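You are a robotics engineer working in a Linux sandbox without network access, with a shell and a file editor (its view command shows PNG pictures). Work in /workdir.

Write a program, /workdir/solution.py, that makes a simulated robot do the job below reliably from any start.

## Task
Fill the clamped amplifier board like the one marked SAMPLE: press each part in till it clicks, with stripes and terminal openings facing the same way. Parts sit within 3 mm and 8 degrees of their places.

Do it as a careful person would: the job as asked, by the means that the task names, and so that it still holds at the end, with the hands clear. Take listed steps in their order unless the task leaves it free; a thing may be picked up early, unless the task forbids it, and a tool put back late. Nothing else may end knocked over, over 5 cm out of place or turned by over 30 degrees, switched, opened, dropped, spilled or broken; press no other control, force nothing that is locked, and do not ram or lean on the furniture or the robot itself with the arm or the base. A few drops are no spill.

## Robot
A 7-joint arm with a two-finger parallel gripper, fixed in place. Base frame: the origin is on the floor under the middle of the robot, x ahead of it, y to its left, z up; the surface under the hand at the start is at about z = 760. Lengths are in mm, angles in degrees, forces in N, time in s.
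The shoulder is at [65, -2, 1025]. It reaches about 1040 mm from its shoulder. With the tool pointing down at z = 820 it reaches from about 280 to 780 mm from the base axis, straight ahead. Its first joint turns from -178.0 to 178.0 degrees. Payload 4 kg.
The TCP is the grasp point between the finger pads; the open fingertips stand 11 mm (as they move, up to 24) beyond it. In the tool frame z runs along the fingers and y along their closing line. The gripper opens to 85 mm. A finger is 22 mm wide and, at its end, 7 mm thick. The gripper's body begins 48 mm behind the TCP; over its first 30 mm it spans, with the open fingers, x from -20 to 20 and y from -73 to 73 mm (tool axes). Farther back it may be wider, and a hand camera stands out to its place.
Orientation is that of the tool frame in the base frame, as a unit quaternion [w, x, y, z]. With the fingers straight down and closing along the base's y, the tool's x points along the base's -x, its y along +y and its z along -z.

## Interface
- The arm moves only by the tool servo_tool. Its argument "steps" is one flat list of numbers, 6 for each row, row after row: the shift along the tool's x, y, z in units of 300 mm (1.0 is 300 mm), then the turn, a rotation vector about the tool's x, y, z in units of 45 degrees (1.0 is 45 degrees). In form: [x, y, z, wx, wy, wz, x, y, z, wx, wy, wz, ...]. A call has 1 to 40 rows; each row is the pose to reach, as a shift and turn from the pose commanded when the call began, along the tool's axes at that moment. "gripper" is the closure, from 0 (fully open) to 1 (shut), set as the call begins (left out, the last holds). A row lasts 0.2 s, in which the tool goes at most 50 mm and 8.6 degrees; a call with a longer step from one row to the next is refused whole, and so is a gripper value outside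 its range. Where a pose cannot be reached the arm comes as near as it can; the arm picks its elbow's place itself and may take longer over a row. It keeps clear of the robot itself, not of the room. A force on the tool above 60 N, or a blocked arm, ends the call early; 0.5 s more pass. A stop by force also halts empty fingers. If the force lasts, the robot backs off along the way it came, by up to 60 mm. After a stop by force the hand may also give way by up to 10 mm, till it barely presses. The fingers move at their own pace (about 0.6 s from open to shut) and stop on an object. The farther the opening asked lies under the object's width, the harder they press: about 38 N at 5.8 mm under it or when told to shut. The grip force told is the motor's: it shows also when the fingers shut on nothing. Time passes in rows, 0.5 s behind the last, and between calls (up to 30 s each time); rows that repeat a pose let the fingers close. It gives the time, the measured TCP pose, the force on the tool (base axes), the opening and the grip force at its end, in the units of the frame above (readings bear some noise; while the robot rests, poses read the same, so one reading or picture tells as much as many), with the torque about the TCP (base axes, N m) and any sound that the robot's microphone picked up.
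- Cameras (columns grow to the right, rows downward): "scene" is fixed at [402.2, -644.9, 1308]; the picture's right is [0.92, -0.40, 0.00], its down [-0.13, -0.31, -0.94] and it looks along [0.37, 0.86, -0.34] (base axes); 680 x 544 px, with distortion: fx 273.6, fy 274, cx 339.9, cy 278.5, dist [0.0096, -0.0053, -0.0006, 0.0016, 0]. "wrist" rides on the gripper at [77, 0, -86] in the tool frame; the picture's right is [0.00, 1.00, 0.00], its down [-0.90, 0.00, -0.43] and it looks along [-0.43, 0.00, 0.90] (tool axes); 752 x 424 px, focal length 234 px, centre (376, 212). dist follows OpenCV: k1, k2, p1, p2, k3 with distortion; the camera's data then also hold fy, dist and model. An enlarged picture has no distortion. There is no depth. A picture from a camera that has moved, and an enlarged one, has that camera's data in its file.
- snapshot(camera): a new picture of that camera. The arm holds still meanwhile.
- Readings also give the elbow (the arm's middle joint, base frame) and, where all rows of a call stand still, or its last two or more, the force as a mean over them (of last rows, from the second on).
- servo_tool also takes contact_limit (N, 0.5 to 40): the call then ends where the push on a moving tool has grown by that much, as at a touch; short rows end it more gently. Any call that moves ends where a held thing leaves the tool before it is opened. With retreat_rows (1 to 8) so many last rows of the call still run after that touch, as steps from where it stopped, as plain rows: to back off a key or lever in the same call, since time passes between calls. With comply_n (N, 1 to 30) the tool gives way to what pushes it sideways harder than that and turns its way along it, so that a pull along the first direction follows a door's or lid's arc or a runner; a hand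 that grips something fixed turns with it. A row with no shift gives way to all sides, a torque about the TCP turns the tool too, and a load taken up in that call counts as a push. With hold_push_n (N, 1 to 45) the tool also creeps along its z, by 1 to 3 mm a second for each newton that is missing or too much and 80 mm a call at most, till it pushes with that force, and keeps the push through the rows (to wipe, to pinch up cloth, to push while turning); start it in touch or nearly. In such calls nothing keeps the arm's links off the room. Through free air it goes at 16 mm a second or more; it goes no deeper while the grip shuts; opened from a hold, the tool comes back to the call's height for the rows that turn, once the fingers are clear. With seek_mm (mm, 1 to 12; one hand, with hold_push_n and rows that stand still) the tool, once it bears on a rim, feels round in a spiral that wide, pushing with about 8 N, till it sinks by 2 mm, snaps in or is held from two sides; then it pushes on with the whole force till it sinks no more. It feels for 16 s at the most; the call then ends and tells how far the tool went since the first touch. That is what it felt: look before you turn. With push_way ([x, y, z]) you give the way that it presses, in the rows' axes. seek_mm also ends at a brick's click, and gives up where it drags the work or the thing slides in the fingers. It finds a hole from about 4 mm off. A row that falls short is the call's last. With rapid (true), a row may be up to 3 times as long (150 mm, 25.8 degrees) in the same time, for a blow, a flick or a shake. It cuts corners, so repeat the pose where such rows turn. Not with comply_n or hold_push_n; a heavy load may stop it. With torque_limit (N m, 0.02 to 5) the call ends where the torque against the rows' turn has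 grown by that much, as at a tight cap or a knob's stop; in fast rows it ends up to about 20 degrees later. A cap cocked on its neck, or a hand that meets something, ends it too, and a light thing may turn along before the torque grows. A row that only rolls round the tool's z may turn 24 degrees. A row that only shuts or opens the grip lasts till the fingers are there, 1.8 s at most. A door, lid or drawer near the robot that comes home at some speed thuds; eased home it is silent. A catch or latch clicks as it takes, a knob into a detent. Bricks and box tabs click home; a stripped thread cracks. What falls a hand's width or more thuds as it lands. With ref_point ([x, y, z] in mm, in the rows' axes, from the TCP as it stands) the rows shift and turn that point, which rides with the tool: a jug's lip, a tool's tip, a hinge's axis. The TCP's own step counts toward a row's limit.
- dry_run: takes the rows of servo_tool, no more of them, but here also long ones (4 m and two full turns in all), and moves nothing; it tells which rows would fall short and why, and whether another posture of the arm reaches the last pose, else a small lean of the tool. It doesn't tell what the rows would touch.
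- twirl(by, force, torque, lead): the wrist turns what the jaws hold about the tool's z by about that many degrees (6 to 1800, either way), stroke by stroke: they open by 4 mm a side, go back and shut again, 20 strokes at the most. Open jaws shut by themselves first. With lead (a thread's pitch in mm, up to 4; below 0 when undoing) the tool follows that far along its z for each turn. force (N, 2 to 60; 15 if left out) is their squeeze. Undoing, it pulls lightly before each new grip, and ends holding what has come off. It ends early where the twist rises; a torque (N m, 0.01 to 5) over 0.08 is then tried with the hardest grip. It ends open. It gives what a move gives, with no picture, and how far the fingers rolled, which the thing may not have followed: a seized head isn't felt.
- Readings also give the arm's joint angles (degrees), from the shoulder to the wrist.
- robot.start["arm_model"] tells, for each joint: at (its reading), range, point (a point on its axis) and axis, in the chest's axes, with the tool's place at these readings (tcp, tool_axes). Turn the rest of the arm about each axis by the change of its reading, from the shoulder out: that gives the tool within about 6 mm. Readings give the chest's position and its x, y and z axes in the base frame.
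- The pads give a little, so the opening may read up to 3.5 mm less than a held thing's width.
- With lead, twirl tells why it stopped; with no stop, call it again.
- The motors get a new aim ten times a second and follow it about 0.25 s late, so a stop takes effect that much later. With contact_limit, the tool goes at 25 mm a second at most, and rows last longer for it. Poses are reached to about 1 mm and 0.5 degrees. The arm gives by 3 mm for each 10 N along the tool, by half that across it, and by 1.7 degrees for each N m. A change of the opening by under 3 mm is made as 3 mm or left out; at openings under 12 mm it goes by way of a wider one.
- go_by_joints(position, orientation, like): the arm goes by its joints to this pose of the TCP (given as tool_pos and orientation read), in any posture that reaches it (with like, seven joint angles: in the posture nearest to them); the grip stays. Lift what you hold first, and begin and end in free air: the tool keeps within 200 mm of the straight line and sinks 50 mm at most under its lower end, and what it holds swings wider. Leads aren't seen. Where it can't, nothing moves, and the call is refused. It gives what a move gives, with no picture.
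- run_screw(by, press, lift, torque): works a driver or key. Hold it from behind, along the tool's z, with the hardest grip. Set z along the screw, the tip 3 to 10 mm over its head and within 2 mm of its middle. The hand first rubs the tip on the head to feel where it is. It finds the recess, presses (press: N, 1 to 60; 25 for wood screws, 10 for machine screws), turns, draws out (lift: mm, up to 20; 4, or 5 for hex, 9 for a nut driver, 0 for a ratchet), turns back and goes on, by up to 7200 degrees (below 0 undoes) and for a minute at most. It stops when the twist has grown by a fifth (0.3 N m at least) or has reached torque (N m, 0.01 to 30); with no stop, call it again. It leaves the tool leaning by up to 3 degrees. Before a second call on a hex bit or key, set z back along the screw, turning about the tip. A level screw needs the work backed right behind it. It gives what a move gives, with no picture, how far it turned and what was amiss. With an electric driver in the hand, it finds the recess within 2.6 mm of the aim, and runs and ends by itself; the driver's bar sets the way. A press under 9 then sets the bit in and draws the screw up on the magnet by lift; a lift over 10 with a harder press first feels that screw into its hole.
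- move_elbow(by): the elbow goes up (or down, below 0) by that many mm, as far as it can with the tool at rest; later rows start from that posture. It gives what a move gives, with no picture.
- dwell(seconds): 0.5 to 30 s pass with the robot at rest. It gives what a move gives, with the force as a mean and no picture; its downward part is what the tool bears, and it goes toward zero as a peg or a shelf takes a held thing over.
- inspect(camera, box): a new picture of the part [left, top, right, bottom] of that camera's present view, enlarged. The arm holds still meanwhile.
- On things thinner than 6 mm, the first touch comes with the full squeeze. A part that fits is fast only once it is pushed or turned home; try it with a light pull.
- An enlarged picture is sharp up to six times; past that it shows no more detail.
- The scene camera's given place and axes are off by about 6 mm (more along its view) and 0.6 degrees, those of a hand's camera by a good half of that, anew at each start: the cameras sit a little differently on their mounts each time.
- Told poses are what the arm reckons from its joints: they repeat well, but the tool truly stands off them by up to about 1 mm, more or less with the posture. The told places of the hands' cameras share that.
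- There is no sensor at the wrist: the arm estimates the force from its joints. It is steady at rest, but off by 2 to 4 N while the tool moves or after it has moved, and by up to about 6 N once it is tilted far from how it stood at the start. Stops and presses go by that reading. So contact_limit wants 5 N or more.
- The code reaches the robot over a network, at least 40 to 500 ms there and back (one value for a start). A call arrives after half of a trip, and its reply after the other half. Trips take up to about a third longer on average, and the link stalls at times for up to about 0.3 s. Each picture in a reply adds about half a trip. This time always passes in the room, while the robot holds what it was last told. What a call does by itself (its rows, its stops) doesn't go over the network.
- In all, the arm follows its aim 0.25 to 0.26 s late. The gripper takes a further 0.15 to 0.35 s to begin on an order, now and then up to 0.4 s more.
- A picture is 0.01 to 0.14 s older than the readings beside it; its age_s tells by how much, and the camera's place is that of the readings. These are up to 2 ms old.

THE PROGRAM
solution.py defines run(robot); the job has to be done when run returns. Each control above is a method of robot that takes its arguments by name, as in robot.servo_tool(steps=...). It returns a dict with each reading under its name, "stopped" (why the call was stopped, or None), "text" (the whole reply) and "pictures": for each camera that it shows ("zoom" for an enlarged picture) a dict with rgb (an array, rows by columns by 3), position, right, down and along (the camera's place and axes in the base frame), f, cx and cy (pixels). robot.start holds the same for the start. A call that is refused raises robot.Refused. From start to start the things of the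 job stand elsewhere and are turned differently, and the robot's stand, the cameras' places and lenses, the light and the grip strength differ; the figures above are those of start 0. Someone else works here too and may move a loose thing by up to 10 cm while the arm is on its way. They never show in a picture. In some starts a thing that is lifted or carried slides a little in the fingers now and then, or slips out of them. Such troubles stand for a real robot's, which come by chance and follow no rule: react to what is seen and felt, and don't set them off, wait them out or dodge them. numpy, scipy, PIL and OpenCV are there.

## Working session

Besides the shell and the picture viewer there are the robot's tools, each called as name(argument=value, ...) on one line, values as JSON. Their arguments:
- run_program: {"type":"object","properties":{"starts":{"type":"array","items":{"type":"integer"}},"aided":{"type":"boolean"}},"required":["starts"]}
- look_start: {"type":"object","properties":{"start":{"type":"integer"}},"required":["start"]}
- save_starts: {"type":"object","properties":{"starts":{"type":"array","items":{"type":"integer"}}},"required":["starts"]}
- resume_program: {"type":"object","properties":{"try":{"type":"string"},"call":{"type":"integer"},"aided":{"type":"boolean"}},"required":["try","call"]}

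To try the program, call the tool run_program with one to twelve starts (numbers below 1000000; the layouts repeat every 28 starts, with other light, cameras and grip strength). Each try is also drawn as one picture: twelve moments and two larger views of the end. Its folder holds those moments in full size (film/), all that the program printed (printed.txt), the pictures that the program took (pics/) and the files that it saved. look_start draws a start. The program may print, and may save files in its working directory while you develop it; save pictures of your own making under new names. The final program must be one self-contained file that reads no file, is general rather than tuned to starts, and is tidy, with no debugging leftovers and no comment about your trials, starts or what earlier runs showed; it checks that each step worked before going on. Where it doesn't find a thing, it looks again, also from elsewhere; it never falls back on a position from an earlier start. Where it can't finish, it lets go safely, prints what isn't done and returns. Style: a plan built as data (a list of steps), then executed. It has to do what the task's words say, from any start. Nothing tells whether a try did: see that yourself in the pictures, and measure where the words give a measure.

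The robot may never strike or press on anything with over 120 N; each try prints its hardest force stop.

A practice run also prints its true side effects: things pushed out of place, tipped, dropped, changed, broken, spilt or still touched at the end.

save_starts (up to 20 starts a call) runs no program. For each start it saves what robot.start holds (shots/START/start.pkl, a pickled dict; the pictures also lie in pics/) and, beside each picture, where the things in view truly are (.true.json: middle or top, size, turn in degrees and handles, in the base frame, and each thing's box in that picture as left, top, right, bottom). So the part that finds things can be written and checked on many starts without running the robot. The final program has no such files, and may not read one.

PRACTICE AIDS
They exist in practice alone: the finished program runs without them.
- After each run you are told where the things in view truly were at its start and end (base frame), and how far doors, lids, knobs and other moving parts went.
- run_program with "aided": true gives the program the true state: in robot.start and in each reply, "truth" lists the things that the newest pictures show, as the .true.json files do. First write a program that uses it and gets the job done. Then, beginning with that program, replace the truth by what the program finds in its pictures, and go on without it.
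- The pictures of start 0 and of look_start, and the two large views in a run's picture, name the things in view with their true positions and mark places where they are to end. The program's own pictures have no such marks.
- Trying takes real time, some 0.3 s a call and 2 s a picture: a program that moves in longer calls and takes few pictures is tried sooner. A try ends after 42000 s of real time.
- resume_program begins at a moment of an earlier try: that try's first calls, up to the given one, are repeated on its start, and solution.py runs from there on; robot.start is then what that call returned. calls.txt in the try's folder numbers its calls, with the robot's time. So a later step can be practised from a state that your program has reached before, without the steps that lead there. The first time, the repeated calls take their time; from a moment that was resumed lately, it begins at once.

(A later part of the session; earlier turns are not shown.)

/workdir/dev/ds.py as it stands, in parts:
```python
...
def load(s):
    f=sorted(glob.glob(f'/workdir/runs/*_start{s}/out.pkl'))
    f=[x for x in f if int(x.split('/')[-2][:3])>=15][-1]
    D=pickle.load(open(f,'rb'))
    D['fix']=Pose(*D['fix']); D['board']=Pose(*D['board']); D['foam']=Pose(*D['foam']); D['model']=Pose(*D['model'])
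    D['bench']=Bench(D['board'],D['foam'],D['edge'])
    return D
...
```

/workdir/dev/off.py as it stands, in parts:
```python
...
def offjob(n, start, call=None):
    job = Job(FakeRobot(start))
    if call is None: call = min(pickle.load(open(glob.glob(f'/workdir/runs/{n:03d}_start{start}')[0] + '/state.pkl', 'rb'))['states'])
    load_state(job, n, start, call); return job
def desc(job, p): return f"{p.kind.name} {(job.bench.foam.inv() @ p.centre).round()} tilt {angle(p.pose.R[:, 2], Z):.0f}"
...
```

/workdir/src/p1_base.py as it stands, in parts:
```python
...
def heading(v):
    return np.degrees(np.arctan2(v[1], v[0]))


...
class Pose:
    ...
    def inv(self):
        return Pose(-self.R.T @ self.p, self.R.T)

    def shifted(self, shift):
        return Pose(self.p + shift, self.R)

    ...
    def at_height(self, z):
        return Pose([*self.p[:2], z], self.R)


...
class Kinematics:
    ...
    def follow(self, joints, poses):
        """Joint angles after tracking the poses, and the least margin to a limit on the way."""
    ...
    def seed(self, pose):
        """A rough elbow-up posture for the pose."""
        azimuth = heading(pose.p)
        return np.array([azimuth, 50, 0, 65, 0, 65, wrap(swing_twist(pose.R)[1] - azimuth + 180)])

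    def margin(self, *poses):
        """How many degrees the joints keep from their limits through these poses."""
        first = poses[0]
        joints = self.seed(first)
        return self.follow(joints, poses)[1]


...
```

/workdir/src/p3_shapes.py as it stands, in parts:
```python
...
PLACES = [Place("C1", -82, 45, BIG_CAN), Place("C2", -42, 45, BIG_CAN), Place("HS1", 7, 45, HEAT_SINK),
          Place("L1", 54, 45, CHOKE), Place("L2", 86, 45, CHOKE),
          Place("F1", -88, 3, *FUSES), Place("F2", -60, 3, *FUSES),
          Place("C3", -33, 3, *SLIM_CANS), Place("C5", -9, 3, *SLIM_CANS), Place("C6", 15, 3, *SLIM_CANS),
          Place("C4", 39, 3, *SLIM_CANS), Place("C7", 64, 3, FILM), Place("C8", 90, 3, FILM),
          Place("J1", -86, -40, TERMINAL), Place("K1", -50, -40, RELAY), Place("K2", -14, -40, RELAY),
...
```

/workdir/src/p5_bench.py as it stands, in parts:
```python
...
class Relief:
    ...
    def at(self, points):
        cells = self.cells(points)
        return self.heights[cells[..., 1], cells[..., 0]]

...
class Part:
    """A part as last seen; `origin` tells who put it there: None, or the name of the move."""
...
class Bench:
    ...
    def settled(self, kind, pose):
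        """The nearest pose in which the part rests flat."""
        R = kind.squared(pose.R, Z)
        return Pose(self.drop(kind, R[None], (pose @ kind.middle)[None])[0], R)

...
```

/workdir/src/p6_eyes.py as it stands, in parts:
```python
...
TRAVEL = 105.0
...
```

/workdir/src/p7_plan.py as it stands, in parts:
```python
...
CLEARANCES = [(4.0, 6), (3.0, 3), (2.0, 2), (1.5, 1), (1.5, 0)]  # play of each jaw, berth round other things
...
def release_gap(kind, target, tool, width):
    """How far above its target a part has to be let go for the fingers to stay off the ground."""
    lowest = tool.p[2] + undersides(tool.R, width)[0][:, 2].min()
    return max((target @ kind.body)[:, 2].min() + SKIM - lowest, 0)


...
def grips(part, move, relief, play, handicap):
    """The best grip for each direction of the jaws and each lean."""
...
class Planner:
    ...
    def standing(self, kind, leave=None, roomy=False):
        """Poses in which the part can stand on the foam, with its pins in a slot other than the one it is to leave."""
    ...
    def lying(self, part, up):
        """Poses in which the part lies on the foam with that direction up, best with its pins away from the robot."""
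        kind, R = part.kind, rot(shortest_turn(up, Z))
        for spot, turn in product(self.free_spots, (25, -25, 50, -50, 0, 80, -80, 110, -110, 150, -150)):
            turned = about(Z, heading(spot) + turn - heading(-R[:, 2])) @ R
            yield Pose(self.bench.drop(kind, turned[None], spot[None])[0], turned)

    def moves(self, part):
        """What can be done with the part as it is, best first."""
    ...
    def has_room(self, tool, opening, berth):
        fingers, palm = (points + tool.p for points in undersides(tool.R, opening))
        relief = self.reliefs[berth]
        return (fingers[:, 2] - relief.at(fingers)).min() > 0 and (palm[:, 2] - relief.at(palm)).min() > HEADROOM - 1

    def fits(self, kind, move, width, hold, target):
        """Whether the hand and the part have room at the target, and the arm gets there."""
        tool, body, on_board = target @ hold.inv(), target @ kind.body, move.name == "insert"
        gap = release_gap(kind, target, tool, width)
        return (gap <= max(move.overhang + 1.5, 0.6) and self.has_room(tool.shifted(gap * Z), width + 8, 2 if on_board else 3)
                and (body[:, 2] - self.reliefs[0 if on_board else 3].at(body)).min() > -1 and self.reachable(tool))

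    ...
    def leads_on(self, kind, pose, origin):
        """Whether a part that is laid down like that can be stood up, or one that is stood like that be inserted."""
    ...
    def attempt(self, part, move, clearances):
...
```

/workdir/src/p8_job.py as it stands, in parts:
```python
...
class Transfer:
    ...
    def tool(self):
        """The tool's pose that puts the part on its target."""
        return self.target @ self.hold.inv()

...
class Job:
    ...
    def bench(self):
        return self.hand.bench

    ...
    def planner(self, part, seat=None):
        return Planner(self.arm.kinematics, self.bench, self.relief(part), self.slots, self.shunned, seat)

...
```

```bash
cd /workdir && for s in 1 7 19 27 24; do echo "#### $s"; grep -h TROUBLE runs/026_start$s/log.txt | sed -e 's/ J \[.*//' | cut -c1-110; done; cat dev/load.py
```

```text
#### 1
[14 33s] TROUBLE the board's holes are not to be seen
[41 90s] TROUBLE the sample cannot be made out
[216 535s] TROUBLE there is no room to take the heat sink
[231 578s] TROUBLE there is no room to take the heat sink
[939 2574s] TROUBLE the arm was stopped on its way: it fell short
[1046 2861s] TROUBLE there is no room to take the blue fuse
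[1061 2893s] TROUBLE there is no room to take the blue fuse
[1170 3156s] TROUBLE there is no room to take the heat sink
[1185 3198s] TROUBLE there is no room to take the heat sink
[1200 3242s] TROUBLE there is no room to take the blue fuse
[1215 3278s] TROUBLE there is no room to take the blue fuse
[1238 3327s] TROUBLE there is no room to take the heat sink
[1253 3369s] TROUBLE there is no room to take the heat sink
[1268 3414s] TROUBLE there is no room to take the blue fuse
#### 7
[89 208s] TROUBLE there is no room to take the heat sink
[104 246s] TROUBLE there is no room to take the heat sink
[331 872s] TROUBLE the arm was stopped on its way: stopped in row 14: the held thing left the tool; the comman
[590 1547s] TROUBLE the purple capacitor does not find its holes
[649 1706s] TROUBLE there is no room to take the film capacitor
[791 2092s] TROUBLE there is no room to take the film capacitor
[806 2131s] TROUBLE there is no room to take the film capacitor
[895 2388s] TROUBLE the arm was stopped on its way: it fell short
[943 2486s] TROUBLE the pins of the terminal block do not find the slot
[1005 2655s] TROUBLE the arm was stopped on its way: it fell short
[1053 2749s] TROUBLE the pins of the terminal block do not find the slot
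[1122 2949s] TROUBLE the red fuse is not between the fingers
[1247 3268s] TROUBLE the arm was stopped on its way: it fell short
[1295 3363s] TROUBLE the pins of the terminal block do not find the slot
#### 19
[376 962s] TROUBLE there is no slot for the heat sink
[391 987s] TROUBLE there is no slot for the heat sink
[907 2400s] TROUBLE there is no room to take the heat sink
[922 2443s] TROUBLE there is no room to take the heat sink
[945 2505s] TROUBLE there is no room to take the heat sink
[960 2548s] TROUBLE there is no room to take the heat sink
[983 2614s] TROUBLE there is no room to take the heat sink
[998 2659s] TROUBLE there is no room to take the heat sink
#### 27
[292 683s] TROUBLE there is no slot for the heat sink
[307 711s] TROUBLE there is no slot for the heat sink
[372 886s] TROUBLE the arm was stopped on its way: stopped in row 7: the held thing left the tool; the command
[940 2339s] TROUBLE there is no room to take the blue fuse
[957 2376s] TROUBLE there is no room to take the blue fuse
[973 2421s] TROUBLE the film capacitor is stuck in the foam
[1051 2576s] TROUBLE there is no room to take the heat sink
[1066 2614s] TROUBLE there is no room to take the heat sink
[1083 2664s] TROUBLE there is no room to take the blue fuse
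[1100 2701s] TROUBLE there is no room to take the blue fuse
[1339 3280s] TROUBLE there is no room to take the heat sink
[1354 3320s] TROUBLE there is no room to take the heat sink
[1371 3365s] TROUBLE there is no room to take the blue fuse
[1390 3404s] TROUBLE there is no room to take the blue fuse
#### 24
[116 249s] TROUBLE the film capacitor is no longer where it was
[938 2306s] TROUBLE there is no room to take the blue fuse
[957 2348s] TROUBLE there is no room to take the blue fuse
[1032 2526s] TROUBLE there is no room to take the blue fuse
[1049 2567s] TROUBLE there is no room to take the blue fuse
[1074 2621s] TROUBLE there is no room to take the blue fuse
[1093 2673s] TROUBLE the arm was stopped on its way: it fell short
[1131 2762s] TROUBLE the blue fuse has something in the fingers' way
[1158 2824s] TROUBLE the arm was stopped on its way: it fell short
import glob as _glob, pickle as _pk
def load_state(job, n, start, call):
    d = _glob.glob(f'/workdir/runs/{n:03d}_start{start}')[0]; S = _pk.load(open(d + '/state.pkl', 'rb')); s = S['states'][call]
    K = {k.name: k for k in KINDS}; P = {p.name: p for p in PLACES}; h = job.hand
    h.correction, h.balance = Pose(*S['fix']), S['balance']; board = Pose(*S['board']); h.table = board.p[2] - BOARD_LEVEL
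    h.bench = Bench(board, Pose(*s['foam']), S['edge']); pt = lambda t: Part(K[t[0]], Pose(*t[1]), t[2], t[3])
    job.parts = [pt(t) for t in s['parts']]; job.fitted = {P[k]: pt(t) for k, t in s['fitted'].items()}; job.silent = {P[k] for k in s['silent']}
    job.seats = {P[k]: (K[v[0]], Pose(*v[1])) for k, v in s['seats'].items()}; job.slots = s['slots']; job.model = Pose(*s['model'])
    job.clutter = Relief(board, np.load(d + '/' + s['clutter'])['arr_0']); job.arm.bias = s['bias']; job.replace(None, None); job.shunned[:] = [Pose(*p) for p in s.get('shunned', [])]
```

```bash
cd /workdir && cat > /tmp/a.py <<'E'
exec(open('/workdir/dev/off.py').read())
for start, call in ((1,216),(7,89),(19,907),(27,1051)):
    S=pickle.load(open(f'/workdir/runs/026_start{start}/state.pkl','rb'))['states']
    c=max(k for k in S if k<=call); job=offjob(26,start,c)
    part=[p for p in job.parts if p.kind.name=='heat sink'][0]; place=[p for p in PLACES if p.name=='HS1'][0]; seat=job.seats[place][1]
    pl=job.planner(part,seat); print(start,c,desc(job,part),'fitted',len(job.fitted),'slots',[(tuple((job.bench.foam.inv()@m)[:2].round()),round(l)) for m,l in job.slots if l>20], 'r board', np.linalg.norm(job.bench.board.p[:2]).round(), 'r foam',np.linalg.norm(job.bench.foam.p[:2]).round())
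    kind=part.kind
    for t in pl.standing(kind):
        p=Part(kind,t,origin='stand'); m=pl.moves(p)[0]
        g=[g for rank,(play,berth) in enumerate(CLEARANCES[:3]) for g in grips(p,m,pl.reliefs[berth],play,.1*rank)]
        print(' stand', t.p.round(), 'insert ok', bool(pl.attempt(p,m,CLEARANCES[:3])), [(round(x.width),round(x.merit,2)) for x in g][:6])
    for m in pl.moves(part):
        g=[g for rank,(play,berth) in enumerate(CLEARANCES) for g in grips(part,m,pl.reliefs[berth],play,.1*rank) if g.merit>m.least]
        print(' move',m.name,len(g),'usable',sum(map(pl.usable,g)))
    print(' lying ok', sum(bool(pl.leads_on(kind,t,'lay')) for t in islice(pl.lying(part,job.bench.settled(kind,part.pose).R[2]),22)))
E
timeout 500 python /tmp/a.py; sed -n 1,400p src/p3_shapes.py | grep -n -A14 -i "heat"  | head -70
```

```text
1 216 heat sink [214.  20.  -3.] tilt 90 fitted 2 slots [((np.float64(74.0), np.float64(60.0)), 28)] r board 653.0 r foam 710.0
 stand [764. 229. 775.] insert ok False [(40, np.float64(0.44)), (40, np.float64(0.44)), (22, np.float64(0.63)), (22, np.float64(0.63)), (40, np.float64(0.34)), (40, np.float64(0.34))]
 stand [764. 229. 775.] insert ok False [(40, np.float64(0.44)), (40, np.float64(0.44)), (22, np.float64(0.63)), (22, np.float64(0.63)), (40, np.float64(0.34)), (40, np.float64(0.34))]
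 move stand 1 usable 1
 move lay 579 usable 95
 lying ok 0
7 89 heat sink [195.  56.  -3.] tilt 90 fitted 1 slots [((np.float64(75.0), np.float64(61.0)), 28)] r board 652.0 r foam 690.0
 stand [730. 262. 774.] insert ok False [(40, np.float64(0.44)), (40, np.float64(0.44)), (22, np.float64(0.63)), (22, np.float64(0.63)), (40, np.float64(0.34)), (40, np.float64(0.34))]
 stand [730. 262. 774.] insert ok False [(40, np.float64(0.44)), (40, np.float64(0.44)), (22, np.float64(0.63)), (22, np.float64(0.63)), (40, np.float64(0.34)), (40, np.float64(0.34))]
 move stand 0 usable 0
 move lay 418 usable 74
 lying ok 0
19 907 heat sink [217. -18.  -3.] tilt 90 fitted 18 slots [((np.float64(76.0), np.float64(61.0)), 27)] r board 625.0 r foam 601.0
 stand [588. 338. 774.] insert ok True [(40, np.float64(0.44)), (40, np.float64(0.44)), (22, np.float64(0.63)), (22, np.float64(0.63)), (40, np.float64(0.34)), (40, np.float64(0.34))]
 stand [588. 338. 774.] insert ok True [(40, np.float64(0.44)), (40, np.float64(0.44)), (22, np.float64(0.63)), (22, np.float64(0.63)), (40, np.float64(0.34)), (40, np.float64(0.34))]
 move stand 10 usable 10
 move lay 773 usable 535
 lying ok 0
27 1051 heat sink [198.  14.  -3.] tilt 90 fitted 15 slots [((np.float64(73.0), np.float64(63.0)), 28)] r board 651.0 r foam 679.0
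 stand [721. 261. 774.] insert ok False [(40, np.float64(0.44)), (40, np.float64(0.44)), (22, np.float64(0.63)), (22, np.float64(0.63)), (40, np.float64(0.34)), (40, np.float64(0.34))]
 stand [721. 261. 774.] insert ok False [(40, np.float64(0.44)), (40, np.float64(0.44)), (22, np.float64(0.63)), (22, np.float64(0.63)), (40, np.float64(0.34)), (40, np.float64(0.34))]
 move stand 10 usable 10
 move lay 692 usable 195
 lying ok 0
273:HEAT_SINK = Kind("heat sink", "fins", (40, 22, 29), "metal", 24)
274-KNOB = Kind("knob", "knob", (16, 16, 16), "grey")
275:KINDS = [RED_FUSE, BLUE_FUSE, FILM, RELAY, GREEN_CAN, PURPLE_CAN, CHOKE, BIG_CAN, HEAT_SINK, TERMINAL, KNOB]
276-
277-
278-class Place:
279-    """A place on the board's drawing, and the kinds of parts that fit its holes."""
280-
281-    def __init__(self, name, x, y, *kinds):
282-        self.name, self.at, self.kinds = name, Pose([x, y, KNOB_SEAT if KNOB in kinds else 0]), kinds
283-
284-
285-KNOB_SEAT = 10.5
286-FUSES, SLIM_CANS = (RED_FUSE, BLUE_FUSE), (GREEN_CAN, PURPLE_CAN)
287:PLACES = [Place("C1", -82, 45, BIG_CAN), Place("C2", -42, 45, BIG_CAN), Place("HS1", 7, 45, HEAT_SINK),
288-          Place("L1", 54, 45, CHOKE), Place("L2", 86, 45, CHOKE),
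289-          Place("F1", -88, 3, *FUSES), Place("F2", -60, 3, *FUSES),
290-          Place("C3", -33, 3, *SLIM_CANS), Place("C5", -9, 3, *SLIM_CANS), Place("C6", 15, 3, *SLIM_CANS),
291-          Place("C4", 39, 3, *SLIM_CANS), Place("C7", 64, 3, FILM), Place("C8", 90, 3, FILM),
292-          Place("J1", -86, -40, TERMINAL), Place("K1", -50, -40, RELAY), Place("K2", -14, -40, RELAY),
293-          Place("J2", 22, -40, TERMINAL), Place("VOL", 56, -40, KNOB), Place("BASS", 88, -40, KNOB)]
294-HOLES = np.array([place.at.p + tip * [1, 1, 0] for place in PLACES if KNOB not in place.kinds
295-                  for tip in place.kinds[0].tips])
```

```bash
cd /workdir && cat > /tmp/a.py <<'E'
exec(open('/workdir/dev/off.py').read())
for start, call in ((1,216),(7,89),(19,907),(27,1051)):
    S=pickle.load(open(f'/workdir/runs/026_start{start}/state.pkl','rb'))['states']
    c=max(k for k in S if k<=call); job=offjob(26,start,c)
    part=[p for p in job.parts if p.kind.name=='heat sink'][0]; place=[p for p in PLACES if p.name=='HS1'][0]; seat=job.seats[place][1]
    pl=job.planner(part,seat); print(start,c,desc(job,part),'foam x heading',heading(job.bench.foam.R[:,0]).round())
    kind=part.kind
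    for t in pl.standing(kind)[:1]:
        p=Part(kind,t,origin='stand'); m=pl.moves(p)[0]
        for g in grips(p,m,pl.reliefs[6],4,0):
            hold=g.tool.inv()@p.pose
            print('  grip w',round(g.width),'margin',round(pl.kinematics.margin(g.tool),1),round(pl.kinematics.margin(g.tool,g.tool.at_height(max(pl.bench.table+TRAVEL,g.tool.p[2]+30))),1), g.tool.p.round(), pl.kinematics.follow(pl.kinematics.seed(g.tool),[g.tool])[0].round(), [pl.fits(kind,m,g.width,hold,s) for s in m.targets(pl)])
E
timeout 500 python /tmp/a.py; cat src/p3b_hand.py; python - <<'E'
import pickle
s=pickle.load(open('/workdir/shots/1/start.pkl','rb')); print(s['arm_model']['range'])
E
```

```text
1 216 heat sink [214.  20.  -3.] tilt 90 foam x heading -45.0
  grip w 40 margin -inf -inf [764. 229. 800.] [18. 85.  1. -4. -1. 98. 27.] [np.True_, np.False_]
  grip w 40 margin -inf -inf [764. 229. 800.] [  18.   85.    1.   -4.   -1.   98. -153.] [np.False_, np.True_]
  grip w 22 margin -inf -inf [764. 229. 801.] [ 18.  85.   1.  -4.  -1.  98. 117.] [np.True_, np.True_]
  grip w 22 margin -inf -inf [764. 229. 801.] [ 18.  85.   1.  -4.  -1.  98. -63.] [np.True_, np.True_]
7 89 heat sink [195.  56.  -3.] tilt 90 foam x heading -45.0
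  grip w 40 margin 3.3 -10.7 [730. 262. 799.] [21. 75.  1. 20. -1. 85. 23.] [np.True_, np.False_]
  grip w 40 margin -1.5 -10.6 [730. 262. 799.] [  21.   75.    1.   20.   -1.   85. -157.] [np.False_, np.True_]
  grip w 22 margin 3.1 -10.7 [730. 262. 801.] [ 21.  75.   1.  20.  -1.  85. 113.] [np.True_, np.True_]
  grip w 22 margin 3.1 -10.7 [730. 262. 801.] [ 21.  75.   1.  20.  -1.  85. -67.] [np.True_, np.True_]
19 907 heat sink [217. -18.  -3.] tilt 90 foam x heading -45.0
  grip w 40 margin 45.2 41.3 [588. 338. 799.] [33. 56.  0. 62. -0. 62. 13.] [np.False_, np.False_]
  grip w 40 margin -11.9 -11.9 [588. 338. 799.] [  33.   56.    0.   62.   -0.   62. -167.] [np.False_, np.False_]
  grip w 22 margin 45.1 41.3 [588. 338. 801.] [ 33.  56.   0.  62.  -0.  62. 103.] [np.True_, np.True_]
  grip w 22 margin 45.1 41.3 [588. 338. 801.] [ 33.  56.   0.  62.  -0.  62. -77.] [np.True_, np.True_]
27 1051 heat sink [198.  14.  -3.] tilt 90 foam x heading -45.0
  grip w 40 margin 10.5 1.7 [721. 261. 799.] [22. 72.  1. 27. -1. 81. 24.] [np.False_, np.False_]
  grip w 40 margin -0.8 -0.9 [721. 261. 799.] [  22.   72.    1.   27.   -1.   81. -156.] [np.False_, np.False_]
  grip w 22 margin 10.4 1.7 [721. 261. 801.] [ 22.  71.   1.  27.  -1.  81. 114.] [np.True_, np.True_]
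  grip w 22 margin 10.4 1.7 [721. 261. 801.] [ 22.  71.   1.  27.  -1.  81. -66.] [np.True_, np.True_]


# ---------------------------------------------------------------- the hand's shape

FINGER = 11.0
PAD = 34.0


def tip_reach(opening):
    """How far the fingertips stand beyond the TCP."""
    return np.sqrt(57.15 ** 2 - (opening / 2 - 6) ** 2) - 34.2


def finger_blocks(opening):
    """Corners of the blocks that make up both fingers, in the tool frame."""
    half, tip = opening / 2, tip_reach(opening)
    blocks = [([-FINGER, half, tip - 38], [FINGER, half + 7, tip]),
              ([-8, half + 7, tip - 40], [8, half + 13, tip - 7]),
              ([-15, max(0, half - 10), -50], [15, half + 29, tip - 38])]
    return [(np.multiply(low, [1, side, 1]), np.multiply(high, [1, side, 1])) for low, high in blocks for side in (-1, 1)]


def palm_blocks(opening):
    """Corners of the blocks that make up the hand's body, its camera and the wrist."""
    side = max(opening / 2 + 52, 50)
    return [([-21, -side, -80], [21, side, -46]), ([-40, -45, -135], [40, 45, -74]),
            ([-54, -25, -115], [-28, 25, -76]), ([40, -17, -114], [90, 17, -77]), ([60, -17, -114], [98, 17, -92]),
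            ([-48, -48, -165], [80, 48, -128]), ([-50, -50, -340], [50, 50, -160])]


def hand_boxes(tool, opening):
    return [Box(tool, low, high, "hand") for low, high in finger_blocks(opening) + palm_blocks(opening)[:1]]


def surface(blocks, pitch):
    """Points on the blocks' faces, each followed by its face's normal."""
    rows = []
    for low, high in blocks:
        low, high = np.minimum(low, high), np.maximum(low, high)
        lines = [np.linspace(a, b, int(np.ceil((b - a) / pitch)) + 1) for a, b in zip(low, high)]
        for axis, (side, level) in product(range(3), ((-1, low), (1, high))):
            face = np.meshgrid(*lines[:axis], level[axis], *lines[axis + 1:])
            points = np.stack(face, -1).reshape(-1, 3)
            rows.append(np.hstack([points, np.tile(side * np.eye(3)[axis], (len(points), 1))]))
    return np.vstack(rows)


@cache
def hand_surfaces(opening):
    """The surfaces of the fingers' ends, and of the rest of the hand."""
    blocks = finger_blocks(opening)
    return surface(blocks[:4], 2.0), surface(blocks[4:] + palm_blocks(opening), 12.0)


def undersides(R, opening):
    """Points of both surfaces that face down when the tool has these axes, from the TCP."""
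    return [rows[rows[:, 3:] @ R[2] < -0.05, :3] @ R.T for rows in hand_surfaces(round(opening))]
[[-175.0, 175.0], [-126.0, 126.0], [-175.0, 175.0], [2.0, 145.0], [-175.0, 175.0], [-117.0, 117.0], [-175.0, 175.0]]
```

```bash
cd /workdir && cat > /tmp/a.py <<'E'
exec(open('/workdir/dev/off.py').read())
for start, call in ((1,216),(19,907),(27,1051)):
    S=pickle.load(open(f'/workdir/runs/026_start{start}/state.pkl','rb'))['states']
    c=max(k for k in S if k<=call); job=offjob(26,start,c)
    part=[p for p in job.parts if p.kind.name=='heat sink'][0]; place=[p for p in PLACES if p.name=='HS1'][0]; seat=job.seats[place][1]
    pl=job.planner(part,seat); print(start,c,desc(job,part),'up',job.bench.settled(part.kind,part.pose).R[2].round(), [desc(job,p) for p in job.parts])
    kind=part.kind
    m=pl.moves(part)[0]
    for g in grips(part,m,pl.reliefs[6],4,0)[:4]:
        hold=g.tool.inv()@part.pose
        for t in m.targets(pl):
            tool=t@hold.inv(); gap=release_gap(kind,t,tool,g.width); body=t@kind.body
            print('  w',round(g.width),'gap',round(gap,1),'room',pl.has_room(tool.shifted(gap*Z),g.width+8,3),'body',(body[:,2]-pl.reliefs[3].at(body)).min().round(1),'margin',round(pl.kinematics.margin(tool),1),pl.kinematics.follow(pl.kinematics.seed(tool),[tool])[0].round())
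E
timeout 500 python /tmp/a.py; sed -n '/^class Kind/,/^RED_FUSE/p' src/p3_shapes.py
```

```text
1 216 heat sink [214.  20.  -3.] tilt 90 up [-0.  1. -0.] ['relay [ 107. -123.   -6.] tilt 90', 'relay [   2. -105.   -6.] tilt 90', 'film capacitor [139. -49.  -9.] tilt 90', 'film capacitor [149.  -6.  -9.] tilt 90', 'red fuse [154.  46. -12.] tilt 90', 'blue fuse [-190.  -73.   -6.] tilt 90', 'terminal block [ 167. -105.   -8.] tilt 90', 'large capacitor [-146. -102.   -2.] tilt 90', 'choke [ 48. 114.  -5.] tilt 90', 'choke [  54. -122.   -5.] tilt 90', 'large capacitor [-139.   81.    1.] tilt 98', 'green capacitor [ -82. -131.   -8.] tilt 90', 'purple capacitor [ -30. -109.   -8.] tilt 90', 'green capacitor [-133.   15.   -8.] tilt 90', 'terminal block [   5. -140.   -8.] tilt 90', 'heat sink [214.  20.  -3.] tilt 90']
19 907 heat sink [217. -18.  -3.] tilt 90 up [ 0. -1. -0.] ['heat sink [217. -18.  -3.] tilt 90']
  w 40 gap 0 room True body 0.0 margin -29.1 [   7.   50.  -27.  115.   -1.  -23. -150.]
  w 40 gap 0 room False body 0.0 margin -inf [ 37.  82.   5.  16.   3. 120.  13.]
  w 40 gap 0 room True body 0.0 margin -19.7 [  11.   48.  -23.  111.   -4.  -14. -151.]
  w 40 gap 0 room False body 0.0 margin -inf [ 37.  81.   5.  16.   3. 118.  13.]
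  w 40 gap 0.1 room True body 0.0 margin -10.2 [  15.   46.  -18.  107.   -6.   -4. -153.]
  w 40 gap 0.1 room False body 0.0 margin -inf [ 36.  81.   4.  16.   2. 115.  12.]
  w 40 gap 0 room True body 0.0 margin -1.4 [  19.   44.  -13.  103.   -6.    5. -155.]
  w 40 gap 0 room True body 0.0 margin -inf [ 36.  80.   4.  15.   2. 112.  12.]
27 1051 heat sink [198.  14.  -3.] tilt 90 up [-0. -1.  0.] ['blue fuse [-328.  139.  -12.] tilt 90', 'heat sink [198.  14.  -3.] tilt 90']
  w 40 gap 0 room True body -0.0 margin -8.4 [ -10.   60.  -36.   93.  -10.   -2. -125.]
  w 40 gap 0 room False body -0.0 margin -inf [ 29.  81.   7.  15.   6. 115.  23.]
  w 40 gap 0 room True body -0.0 margin -0.9 [  -5.   56.  -29.   90.  -11.    5. -130.]
  w 40 gap 0 room False body -0.0 margin -inf [ 28.  81.   7.  15.   5. 113.  23.]
  w 40 gap 0 room True body -0.0 margin 7.3 [   1.   54.  -21.   85.  -11.   13. -134.]
  w 40 gap 0 room False body -0.0 margin -inf [ 28.  80.   6.  15.   5. 111.  22.]
  w 40 gap 0 room True body -0.0 margin 14.8 [   6.   53.  -16.   82.  -10.   21. -139.]
  w 40 gap 0 room True body -0.0 margin -inf [ 27.  80.   6.  15.   4. 108.  22.]
class Kind:
    """A kind of part. Its frame: origin under the body's middle, z up, x along its row of pins."""

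    def __init__(self, name, style, size, paint, spacing=0.0, pin_width=PIN_WIDTH):
        self.name, self.style, self.paint, self.spacing, self.pin_width = name, style, paint, spacing, pin_width
        self.size = np.array(size, float)
        self.width, self.depth, self.height = size
        self.low, self.high = self.size * [-0.5, -0.5, 0], self.size * [0.5, 0.5, 1]
        self.round = style in ("can", "choke", "knob")
        self.keyed = style in ("can", "terminal")
        self.pin = PIN if spacing else 0.0
        self.middle = Z * self.height / 2
        self.rough, self.fine = self.build(max(2.5, self.width / 7)), self.build(1.0)
        base = circle(self.width / 2, 16) if self.round else rectangle(self.width, self.depth)
        self.body = np.vstack([base, base + self.height * Z])
        self.tips = np.array([[x, 0, -self.pin] for x in (-spacing / 2, spacing / 2)])
        self.hull = np.vstack([self.body, self.tips])
        self.cloud = np.vstack([self.hull, self.tips * [1, 1, 0.5]] + [base + t * self.height * Z for t in (0.25, 0.5, 0.75)])
        self.points = np.vstack([self.fine.skin[:, :3]] + [self.tips * [1, 1, t] for t in (0.2, 0.4, 0.75, 1)])
        rolls = np.arange(0, 360, 10 if self.round and spacing else 180)
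        turns = np.concatenate([about(Z, rolls), about(X, 180) @ about(Z, rolls)])
        if abs(self.depth - self.height) < 4 and not self.round:
            turns = np.concatenate([turns, about(X, 90) @ turns])
        slips = np.arange(-6, 6.1, 1) if style == "fins" else [0]
        self.twins = [Pose(self.middle + slip * X, turn) @ Pose(-self.middle) for turn in turns for slip in slips]

    def build(self, pitch):
        shape = Shape(pitch)
        getattr(self, "build_" + self.style)(shape)
        for x in (-self.spacing / 2, self.spacing / 2) if self.spacing else ():
            shape.pin(x, self.pin_width, (self.width + self.depth) / 4)
        return shape.finish()

    def chamfered(self, chamfer):
        radius, top = self.width / 2, self.height
        return [(0, 0), (radius - chamfer, 0), (radius, chamfer), (radius, top - chamfer), (radius - chamfer, top),
                (0, top)]

    def build_block(self, shape):
        shape.block_edges(self.low, self.high)
        shape.block_faces(self.low, self.high, self.paint)

    def build_terminal(self, shape):
        """A block with two brass screws on top and two openings toward -y."""
        def paint(point, normal):
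            near = abs(abs(point[0]) - 5) < 2.4
            if near and normal[2] > 0.5 and abs(point[1]) < 2.4:
                return "yellow"
            return "dark" if near and normal[1] < -0.5 and 2 < point[2] < 8 else "grey"
        shape.block_edges(self.low, self.high)
        shape.block_faces(self.low, self.high, paint)
        for x in (-5, 5):
            shape.mark(circle(2.4, 8, self.height) + x * X, Z)
            shape.mark(rectangle(5, 6)[:, [0, 2, 1]] + [x, -self.depth / 2, 5], -Y)

    def build_can(self, shape):
        """A sleeved cylinder with a bare top and a white stripe toward +x."""
        radius, stripe = self.width / 2, 28.0
        lid = 0.82 * radius - 1

        def paint(point, normal):
            if normal[2] > 0.9 and np.hypot(*point[:2]) < lid:
                return "metal"
            return "white" if normal[2] > -0.9 and abs(heading(point)) < stripe else self.paint
        shape.lathe(self.chamfered(0.2 + radius / 14), paint)
        shape.ring(lid, self.height, (0, 1), (0, 1))
        for out in about(Z, np.array([-stripe, stripe])) @ X:
            shape.line(out * radius + Z, out * radius + Z * (self.height - 1), out, out, weight=1.5)
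            shape.line(out * lid + Z * self.height, out * (radius - 0.4) + Z * self.height, Z, Z, weight=4.0)

    def build_choke(self, shape):
        """Copper windings between two dark flanges."""
        radius, top, flange = self.width / 2, self.height, 3.0
        shape.lathe([(0, 0), (radius, 0), (radius, flange), (radius, top - flange), (radius, top), (0, top)],
                    lambda point, normal: "orange" if flange < point[2] < top - flange else "dark")

    def build_knob(self, shape):
        """A ribbed cylinder with a bore underneath."""
        def paint(point, normal):
            if normal[2] < -0.9 and np.hypot(*point[:2]) < 3:
                return "dark"
            return "grey" if abs(normal[2]) > 0.9 else "any"
        shape.lathe(self.chamfered(1.0), paint)
        shape.ring(3.4, 0, (0, -1), (0, -1), weight=2.0)

    def build_fins(self, shape):
        """A base plate with eight fins across it."""
        plate, fin = 4.0, 1.6
        pitch = (self.width - fin) / 7

        def paint(point, normal):
            aside = abs(wrap(point[0] - pitch / 2, pitch))
            if point[2] < plate or abs(normal[0]) > 0.5 or (shape.pitch < 2 and aside < 0.7):
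                return "metal"
            return "dark" if shape.pitch < 2 and aside > 1.7 else "any"
        shape.block_faces(self.low, self.high, paint)
        shape.block_edges(self.low, [*self.high[:2], plate], bevel=0)
        shape.edges = [edge for edge in shape.edges if edge[2] < plate - 0.2]
        for x, side in product(np.linspace(-1, 1, 8) * (self.width - fin) / 2, (-1, 1)):
            at = np.array([x + side * fin / 2, self.depth / 2, self.height])
            outer = abs(at[0]) > self.width / 2 - 0.1
            weight = 1.0 if outer else 0.3
            shape.line(at * [1, -1, 1], at, Z, side * X if outer else Z, weight=weight)
            for way in (-1, 1):
                top = at * [1, way, 1]
                shape.line([*top[:2], plate], top, way * Y, side * X if outer else way * Y, weight=weight)

    def squared(self, R, normal):
        """The nearest axes with which the part lies flat against a plane with that normal."""
        own = normal @ R
        if self.round and abs(own[2]) < 0.7:
            flat = unit(own * [1, 1, 0])
        else:
            flat = np.sign(own) * (np.abs(own) == np.abs(own).max())
        return rot(shortest_turn(R @ flat, normal)) @ R

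    def rests(self):
        """The ways it can lie or stand, before turning about the vertical."""
        rolls = {"can": range(0, 360, 45), "choke": (0, 45, 90, 135), "knob": (0,), "terminal": (0, 90, 180)}
        lying = [about(X, 90) @ about(Z, roll) for roll in rolls.get(self.style, (0, 90))]
        return np.array(lying + [np.eye(3), about(X, 180)])


RED_FUSE = Kind("red fuse", "block", (19, 5, 12), "red", 9.2, 5.2)
```

```bash
cd /workdir && cat src/p5_bench.py src/p5b_setup.py
```

```text
# ---------------------------------------------------------------- the bench and the parts on it

BOARD_LEVEL, FOAM_LEVEL, PLATE_LEVEL = 21.6, 14.0, 5.0
BOARD_SIZE, FOAM_SIZE = (210.0, 140.0), (236.0, 173.0)
SURE, LIKELY = 0.62, 0.3


class Relief:
    """Heights of things on a 1 mm grid that lies along the board's axes."""

    CORNER, SIZE = np.array([-480, -400]), np.array([1240, 860])

    def __init__(self, frame, heights):
        self.frame, self.heights = frame, np.full(self.SIZE[::-1], heights, np.float32)

    def copy(self):
        return Relief(self.frame, self.heights)

    def cells(self, points):
        flat = (points[..., :2] - self.frame.p[:2]) @ self.frame.R[:2, :2] - self.CORNER
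        return np.clip(np.round(flat).astype(int), 0, self.SIZE - 1)

    def at(self, points):
        cells = self.cells(points)
        return self.heights[cells[..., 1], cells[..., 0]]

    def add_block(self, block):
        cover = np.zeros(self.heights.shape, np.uint8)
        cv2.fillConvexPoly(cover, cv2.convexHull(self.cells(block.corners()).astype(np.int32)), 1)
        np.maximum(self.heights, block.top(), out=self.heights, where=cover > 0)

    def add_points(self, points):
        for shift in rectangle(0.8, 0.8):
            cells = self.cells(points + shift)
            np.maximum.at(self.heights, (cells[:, 1], cells[:, 0]), points[:, 2])

    def add_part(self, part):
        self.add_points(part.pose @ part.kind.points)

    def grown(self, radius):
        """With all things wider by that many mm, or narrower."""
        return Relief(self.frame, (cv2.dilate if radius > 0 else cv2.erode)(self.heights, disc(abs(radius))))


class Part:
    """A part as last seen; `origin` tells who put it there: None, or the name of the move."""

    def __init__(self, kind, pose, score=1.0, origin=None):
        self.kind, self.score, self.origin = kind, score, origin
        self.put(pose)

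    def put(self, pose):
        self.pose, self.centre, self.box = pose, pose @ self.kind.middle, Box(pose, self.kind.low, self.kind.high)
        self.upright = pose.R[2, 2] > 0.9

    @property
    def blind(self):
        """Whether nothing tells which way its pins stand."""
        return self.kind is CHOKE and self.upright and self.origin != "stand"

    def overlaps(self, other):
        return min(self.box.distance(other.centre), other.box.distance(self.centre)) < 1.5


class Bench:
    """What is known of the furniture round the board."""

    def __init__(self, board, foam, edge):
        self.board, self.table = board, board.p[2] - BOARD_LEVEL
        self.base = board.at_height(self.table)
        self.foam = foam.at_height(self.table + FOAM_LEVEL)
        self.edge = edge
        half = np.array(FOAM_SIZE) / 2
        self.blocks = [Box(self.base, [-700, edge, -30], [900, 600, 0], "table"),
                       Box(self.foam, [*-half, -FOAM_LEVEL], [*half, 0], "foam"),
                       Box(self.base, [-118, -95, 0], [118, 73, PLATE_LEVEL], "dark"),
                       Box(self.base, [-113, -50, 0], [113, 50, BOARD_LEVEL - 0.3], "dark"),
                       Box(self.base, [-100, -65, 0], [100, 65, BOARD_LEVEL - 0.3], "dark"),
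                       Box(board, [-105, -70, -1.6], [105, 70, 0], "red")]
        self.relief = Relief(board, self.table)
        for block in self.blocks[1:]:
            self.relief.add_block(block)
        self.support = self.relief.grown(-2)
        self.pots = [Box(board @ Pose([x, y, 0]), [-r, -r, 0], [r, r, top], "metal")
                     for x, y in ((56, -40), (88, -40)) for r, top in ((7, 9), (3, 20.5))]

    def on_foam(self, point, rim=0):
        return (np.abs((self.foam.inv() @ point)[:2]) < np.divide(FOAM_SIZE, 2) + rim).all()

    def on_board(self, point):
        return (np.abs((self.board.inv() @ point)[:2]) < np.divide(BOARD_SIZE, 2)).all()

    def may_hold(self, part):
        """Whether the part's pins may be wedged in the foam."""
        pinned = part.kind.pin > 0 and part.pose.R[2, 2] > 0.6 and not part.origin
        return bool(pinned) and any(self.on_foam(tip, 3) for tip in part.pose @ part.kind.tips)

    def drop(self, kind, R, centres):
        """Origins of a part that is let down onto the furniture with these axes over these points."""
        hull = (kind.cloud - kind.middle) @ np.swapaxes(R, 1, 2) + centres[:, None]
        ground = self.support.at(hull)
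        gaps, sunk = ground - hull[..., 2], (R[:, 2, 2] > 0.9) & (ground.max(1) > self.table + 10)
        gaps[:, kind.cloud[:, 2] < 0] -= 99 * sunk[:, None]
        return centres + gaps.max(1)[:, None] * Z - R @ kind.middle

    def spots(self, kind, views, low, high):
        """Places between two corners of the board's frame where the part's main paint shows, best first."""
        points = self.base @ (np.stack(np.meshgrid(*map(np.arange, low, high, (2, 2))), -1) @ np.eye(2, 3))
        points[..., 2] = self.support.at(points) + kind.depth * 0.65
        votes = count = 0
        for view in views:
            shown = view.shows(points)
            votes += shown * sample(view.patches(kind.paint, 0.25 * kind.depth), view.project(points))
            count += shown
        votes = votes / (count + 0.5)
        votes -= 0.8 * blur(votes, 0.3 * kind.width) * (kind is HEAT_SINK)
        peaks = (votes == ndimage.maximum_filter(votes, int(kind.depth / 2) | 3)) & (votes > 0.08)
        return points[peaks][np.argsort(-votes[peaks])][:30]

    def guesses(self, kind, spot, views):
        """Scores, axes and origins of the likeliest ways in which the part may rest near a spot."""
        rests = kind.rests()
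        if self.support.at(spot + circle(kind.width / 2, 8)).max() < self.table + 10 and kind.pin:
            rests = rests[rests[:, 2, 2] < 0.9]
        R = (about(Z, np.arange(0, 360, 20))[:, None] @ rests).reshape(-1, 3, 3)
        shifts = np.vstack([circle(0.2 * kind.width, 4), np.zeros(3)])
        R, centres = R.repeat(len(shifts), 0), np.tile(spot + shifts, (len(R), 1))
        p = self.drop(kind, R, centres)
        scores = rate(kind.rough, R, p, views)[0]
        chosen = []
        for index in np.argsort(-scores)[:150]:
            if all(np.trace(R[index].T @ R[other]) < 2.2 for other in chosen) and len(chosen) < 6:
                chosen.append(index)
        return scores[chosen], R[chosen], p[chosen]

    def climb(self, kind, R, p, views, count=60):
        """Improves several poses at once by random steps; returns the best part."""
        rng = np.random.default_rng(0)
        for size in (1.0, 0.8, 0.6, 0.45, 0.3, 0.2):
            noise = rng.normal(size=(len(R), count, 6)) * size
            noise[:, :count // 2, 2:4] = noise[:, 0] = 0
            leaning = rot((noise[..., 2:5] * [16, 16, 12]).reshape(-1, 3))
            rolled = about(Z, noise[..., 5].ravel() * 25 * kind.round)
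            axes = leaning @ R.repeat(count, 0) @ rolled
            centres = (p + R @ kind.middle).repeat(count, 0) + noise[..., :2].reshape(-1, 2) @ np.eye(2, 3) * 3
            origins = self.drop(kind, axes, centres)
            scores = rate(kind.rough, axes, origins, views, size < 0.5)[0].reshape(len(R), count)
            best = scores.argmax(1) + count * np.arange(len(R))
            best = best[np.argsort(-scores.max(1))][:6 if size > 0.7 else 3]
            R, p = axes[best], origins[best]
        return self.polish(kind, [Pose(*pair) for pair in zip(p, R)], views)

    def settled(self, kind, pose):
        """The nearest pose in which the part rests flat."""
        R = kind.squared(pose.R, Z)
        return Pose(self.drop(kind, R[None], (pose @ kind.middle)[None])[0], R)

    def polish(self, kind, poses, views, loose=False):
        """Fits the poses and their look-alikes to the edges; returns the best as a part.

        On level ground a part rests flat, unless it stands and is not known to be loose.
        """
        def crooked(pose):
            flat = self.settled(kind, pose)
            askew = angle_between(pose, flat) + abs(pose.p[2] - flat.p[2])
            level = np.ptp(self.relief.at(pose @ kind.hull)) < 1 and askew < 12 and (loose or pose.R[2, 2] < 0.9)
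            return ramp(askew, 0.5, 2) * (0.4 if level else 0.06)

        def best(options, doubt):
            R, p = np.array([pose.R for pose in options]), np.array([pose.p for pose in options])
            evidence, match = rate(kind.fine, R, p, views, True)
            afloat = np.abs(self.drop(kind, R, p + R @ kind.middle) - p)[:, 2] - 0.6 * kind.pin * (R[:, 2, 2] > 0.9)
            doubt = doubt + 0.3 * ramp(afloat, 2, 5) + 0.04 * (R[:, 2, 2] < -0.7)
            index = (evidence - doubt * np.abs(evidence)).argmax()
            return options[index], match[index] - doubt[index]

        def fitted(starts):
            options = list(starts)
            for pose in starts:
                flat = self.settled(kind, pose)
                slack = (3, 3, 0.1, 15 if kind.round and abs(flat.R[2, 2]) < 0.5 else 0.01, 0.01, 15)
                options += [refine(kind.fine, pose, views, pivot=kind.middle)[0],
                            refine(kind.fine, flat, views, slack, about(Z, heading(flat.R[:, 2])), kind.middle)[0]]
            return best(options, np.array([crooked(pose) for pose in options]))
        pose, _ = fitted(poses)
        twin, _ = best([pose @ twin for twin in kind.twins], 0.0)
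        return Part(kind, *fitted([twin]))

    def find(self, wanted, views, low, high, known=()):
        """All that looks like one of the wanted kinds between two corners of the board's frame, best first."""
        found = []
        for kind in (kind for kind in KINDS if kind in wanted):
            leads, mine, count = [], [], wanted.count(kind)
            for spot in self.spots(kind, views, low, high):
                near = nearest(views, spot)
                if len(near) > 1 and all(part.box.distance(spot) > 1 for part in [*known, *found] if part.score > SURE):
                    leads.append((near, *self.guesses(kind, spot, near)))
            leads.sort(key=lambda lead: -lead[1][0])
            for near, scores, R, p in leads:
                sure = [part for part in mine if part.score > SURE]
                if len(sure) >= count and scores[0] < 0.85 * leads[count - 1][1][0]:
                    break
                if not any(map(Part(kind, Pose(p[0], R[0])).overlaps, sure)):
                    part = self.climb(kind, R, p, near)
                    if not any(part.overlaps(other) and other.score > part.score for other in mine):
                        mine = [other for other in mine if not part.overlaps(other)] + [part]
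            found += mine
        return sorted((part for part in found if part.score > LIKELY), key=lambda part: -part.score)


def nearest(views, spot):
    """The pictures that show a spot largest."""
    return sorted((view for view in views if view.shows(spot, 15)), key=lambda view: -view.scale(spot))[:5]


# ---------------------------------------------------------------- finding the furniture

TABLE_GUESS = 760.0


def outline(width, depth):
    shape = Shape(4.0)
    shape.mark(rectangle(width, depth), Z)
    return shape.finish()


def white_balance(view):
    """Gains that make the bright, pale table neutral."""
    colours = blur(view.raw.astype(np.float32), 2).reshape(-1, 3)
    pale = colours[(colours.min(1) > 0.8 * colours.max(1)) & (colours.max(1) < 245)]
    table = np.median(pale[pale[:, 1] >= np.percentile(pale[:, 1], 70)], 0)
    return table[1] / table


def slabs(view, colour, z, size):
    """Poses of the level slabs of about that size whose colour shows in the picture, x along their length."""
    grid = Pose([-1100, -1100, z]) @ (2.0 * np.indices((1100, 1100)).T @ np.eye(2, 3))
    ahead = (grid - view.pose.p) @ view.pose.R[:, 2] > 10
    mask = colour(sample(blur(view.rgb, 0.7), view.project(grid))) & ahead
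    mask = morph(morph(mask, cv2.MORPH_CLOSE, 6), cv2.MORPH_OPEN, 3)
    found = []
    for contour in cv2.findContours(mask.astype(np.uint8), cv2.RETR_EXTERNAL, cv2.CHAIN_APPROX_NONE)[0]:
        middle, sides, turn = cv2.minAreaRect(contour)
        if np.abs(2 * np.sort(sides)[::-1] / size - 1).max() < 0.2 and cv2.contourArea(contour) > 0.5 * np.prod(sides):
            found.append(Pose([*(2 * np.array(middle) - 1100), z], about(Z, turn + 90 * (sides[0] < sides[1]))))
    return found


def facing_along(pose, way):
    """The slab's pose, turned half round if its x points against that way."""
    return pose if pose.R[:, 0] @ way > 0 else pose @ Pose(R=about(Z, 180))


def match_holes(view, board):
    """Pixels of the board's holes in a picture, and the holes' numbers."""
    scale, red = view.scale(board.p), view.rgb[..., 0]
    around = cv2.morphologyEx(red, cv2.MORPH_CLOSE, np.ones((int(5 * scale) | 1,) * 2))
    _, _, stats, centres = cv2.connectedComponentsWithStats((red < 0.5 * around).astype(np.uint8))
    area = stats[:, 4] / scale ** 2
    pixels = centres[(area > 3) & (area < 30) & (stats[:, 4] > 0.4 * stats[:, 2] * stats[:, 3])
                     & view.inside(centres, 4 * scale)] + 0.5
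    spots = board.inv() @ view.ground(pixels, board.p[2])
    pairs = np.zeros(0, int)
    for turn, stretch in product(np.arange(-5, 6), (0.97, 1, 1.03)):
        shifts = (HOLES - stretch * (spots @ about(Z, turn))[:, None]).reshape(-1, 3)
        near = np.flatnonzero(np.abs(shifts).max(1) < 20)
        if len(near):
            group = max(cKDTree(shifts[near]).query_ball_point(shifts[near], 1.5), key=len)
            pairs = max(pairs, near[group], key=len)
    spot, hole = np.divmod(pairs, len(HOLES))
    return pixels[spot], hole


def calibrate(views, board):
    """How the camera really sits on its mount, and the board's pose, from pictures of the board's holes."""
    matches = [(view, *match_holes(view, board)) for view in views]
    matches = [match for match in matches if len(match[2]) >= 12]
    if len(matches) < 5:
        raise Trouble("the board's holes are not to be seen")

    def poses(x):
        return Pose().nudged(x[:6]), board.nudged(np.r_[x[6:9], 0, 0, x[9]])

    def misfit(x):
        correction, placed = poses(x)
        terms = [x[:6] / [4, 4, 4, 0.5, 0.5, 0.5]]
        for (view, pixels, holes), slip in zip(matches, x[10:].reshape(-1, 6)):
            seen = view.project(placed @ HOLES[holes], view.tool.nudged(slip) @ MOUNT @ correction)
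            terms += [(seen - pixels).ravel() / view.scale(placed.p) / 0.15, slip / [0.3, 0.3, 0.3, 0.05, 0.05, 0.05]]
        return np.concatenate(terms)
    return poses(least_squares(misfit, np.zeros(10 + 6 * len(matches)), loss="soft_l1").x)


def table_edge(board, views):
    """Where the table ends in front, as y in the board's frame."""
    ys = np.arange(-115, -260, -1.0)
    points = board @ np.stack(np.broadcast_arrays(np.arange(150, 400, 5.0), ys[:, None], -BOARD_LEVEL), -1)
    light = np.max([sample(view.rgb[..., 1], view.project(points)) * view.shows(points) for view in views], 0)
    light = np.median(light, axis=1)
    return ys[np.argmax(np.r_[light[:-1] < 0.6 * np.percentile(light[:25], 70), True])]


def find_slots(view, foam):
    """The open slots in the foam, as their middles and lengths."""
    step = 0.25
    xs, ys = (np.arange(6 - size / 2, size / 2 - 6, step) for size in FOAM_SIZE)
    points = foam @ np.stack(np.broadcast_arrays(xs, ys[:, None], 0), -1)
    top = sample(view.rgb, view.project(points))
    red, clear = top[..., 0], view.shows(points, 4)
    around = cv2.morphologyEx(red, cv2.MORPH_CLOSE, np.ones((29, 1)))
    _, _, stats, centres = cv2.connectedComponentsWithStats(((red < 0.68 * around) & clear).astype(np.uint8))
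    slots = []
    for (left, upper, length, width, area), centre in zip(stats[1:], centres[1:]):
        window = np.s_[max(upper - 10, 0):upper + width + 10, max(left - 10, 0):left + length + 10]
        rim = np.ones(red[window].shape, bool)
        rim[5:-5, 5:-5] = False
        if 7 < length * step < 32 and 2 < area / length * step < 4.2 and width * step < 5 \
                and (pink(top[window]) & clear[window])[rim].mean() > 0.93:
            slots.append((foam @ [xs[0] + centre[0] * step, ys[0] + centre[1] * step, 0], length * step))
    return slots


def foam_came_along(before, after, point):
    """Whether the foam's slots and mottling round a point kept their place in the picture while the hand rose."""
    points = point + (0.7 * np.indices((140, 140)).reshape(2, -1).T - 49) @ np.eye(2, 3)
    then, now = before.project(points), after.project(points)

    def detail(view, uv):
        green = np.log(view.rgb[..., 1] + 12)
        foam = morph(pink(blur(view.rgb, 2)), cv2.MORPH_CLOSE, 2.5 * view.zoom) & ~view.backdrop("hand")
        foam = morph(foam, cv2.MORPH_ERODE, 8).astype(np.float32)
        wide = blur(green * foam, 2 * view.zoom) / (blur(foam, 2 * view.zoom) + 1e-3)
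        return sample((blur(green, 0.5 * view.zoom) - wide).clip(-0.1, 0.1) * foam, uv)
    first = unit(detail(before, then))
    return first @ unit(detail(after, then)) > max(first @ unit(detail(after, now)), 0.2)


def locate_sample(views, rough):
    """The sample's pose, from where its relays and film capacitors show and then from its outline."""
    marks = [(place.at.p + kind.height * Z, kind.paint)
             for place in PLACES for kind in place.kinds if kind in (RELAY, FILM)]
    turns = np.add.outer((0, 180), np.arange(-6, 7, 2)).ravel()
    shifts = (np.indices((41, 41)).reshape(2, -1).T * 2.0 - 40) @ np.eye(2, 3)
    votes = 0
    for view, (mark, paint) in product(views, marks):
        points = rough @ (shifts[:, None] + about(Z, turns) @ mark)
        votes = votes + sample(view.patches(paint, 4), view.project(points))
    shift, turn = np.unravel_index(votes.argmax(), votes.shape)
    pose = rough @ Pose(shifts[shift], about(Z, turns[turn]))
    return refine(outline(*BOARD_SIZE), pose, views, (5, 5, 0.01, 0.01, 0.01, 3), reaches=(5, 3, 1.5, 1))[0]


def read_place(views, frame, place):
    """Evidence, match, kind and seat for each way in which a place of a board may be filled, likeliest first."""
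    options = []
    for kind, turn in product(place.kinds, (0, 180) if place.kinds[0].keyed else (0,)):
        seat = place.at @ Pose(R=about(Z, turn))
        pose = refine(kind.fine, frame @ seat, views, (1.5, 1.5, 1, 0.01, 0.01, 0.01))[0]
        evidence, match = judge(kind, [pose], views)
        options.append((evidence[0], match[0], kind, seat))
    return sorted(options, key=lambda option: -option[0])


def clutter_relief(bench, views, parts, before):
    """All space behind and beside the foam that neither these pictures nor earlier ones show to be empty.

    The things that lie about near the work are low; the tall ones stand farther back.
    """
    step, ceiling = 3, 150
    xs, ys = np.arange(-330, 700, step), np.arange(bench.edge + 8, 400, step)
    grid = bench.base @ np.stack(np.broadcast_arrays(xs, ys[:, None], 0.0), -1)
    beyond = bench.foam.inv() @ grid - [*np.divide(FOAM_SIZE, 2), 0]
    solid = (beyond[..., :2].max(-1) > 6) & ((ys[:, None] > 80) | (xs > 150))
    for part in parts:
        solid &= part.box.distance(grid * [1, 1, 0] + part.centre * Z) > 5
    heights = np.zeros(solid.shape, np.float32)
    masks = [view.bare & ~view.backdrop("hand") for view in views]
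    for z in range(2, ceiling, 5):
        points, votes = grid[solid] + z * Z, 0
        for view, mask in zip(views, masks):
            uv = view.project(points)
            u, v = np.clip(uv, 0, view.size - 1).astype(int).T
            votes += view.inside(uv) & mask[v, u]
        solid[solid] = votes < (2 if z < 40 else 1)
        heights[solid] = z + 4
    heights = cv2.morphologyEx(heights, cv2.MORPH_OPEN, np.ones((2, 2)))
    heights[heights > ceiling - 5] = 260
    back = ys[:, None] + 110 * (np.abs(xs - 385) > 255)
    heights = np.minimum(heights, np.interp(back, (200, 290, 320), (60, 100, 260)))
    relief = Relief(bench.board, bench.table)
    relief.add_points(grid.reshape(-1, 3) + heights.reshape(-1, 1) * Z)
    relief.heights = cv2.morphologyEx(relief.heights, cv2.MORPH_CLOSE, np.ones((step, step)))
    return Relief(bench.board, np.minimum(relief.heights, before.heights)) if before else relief
```

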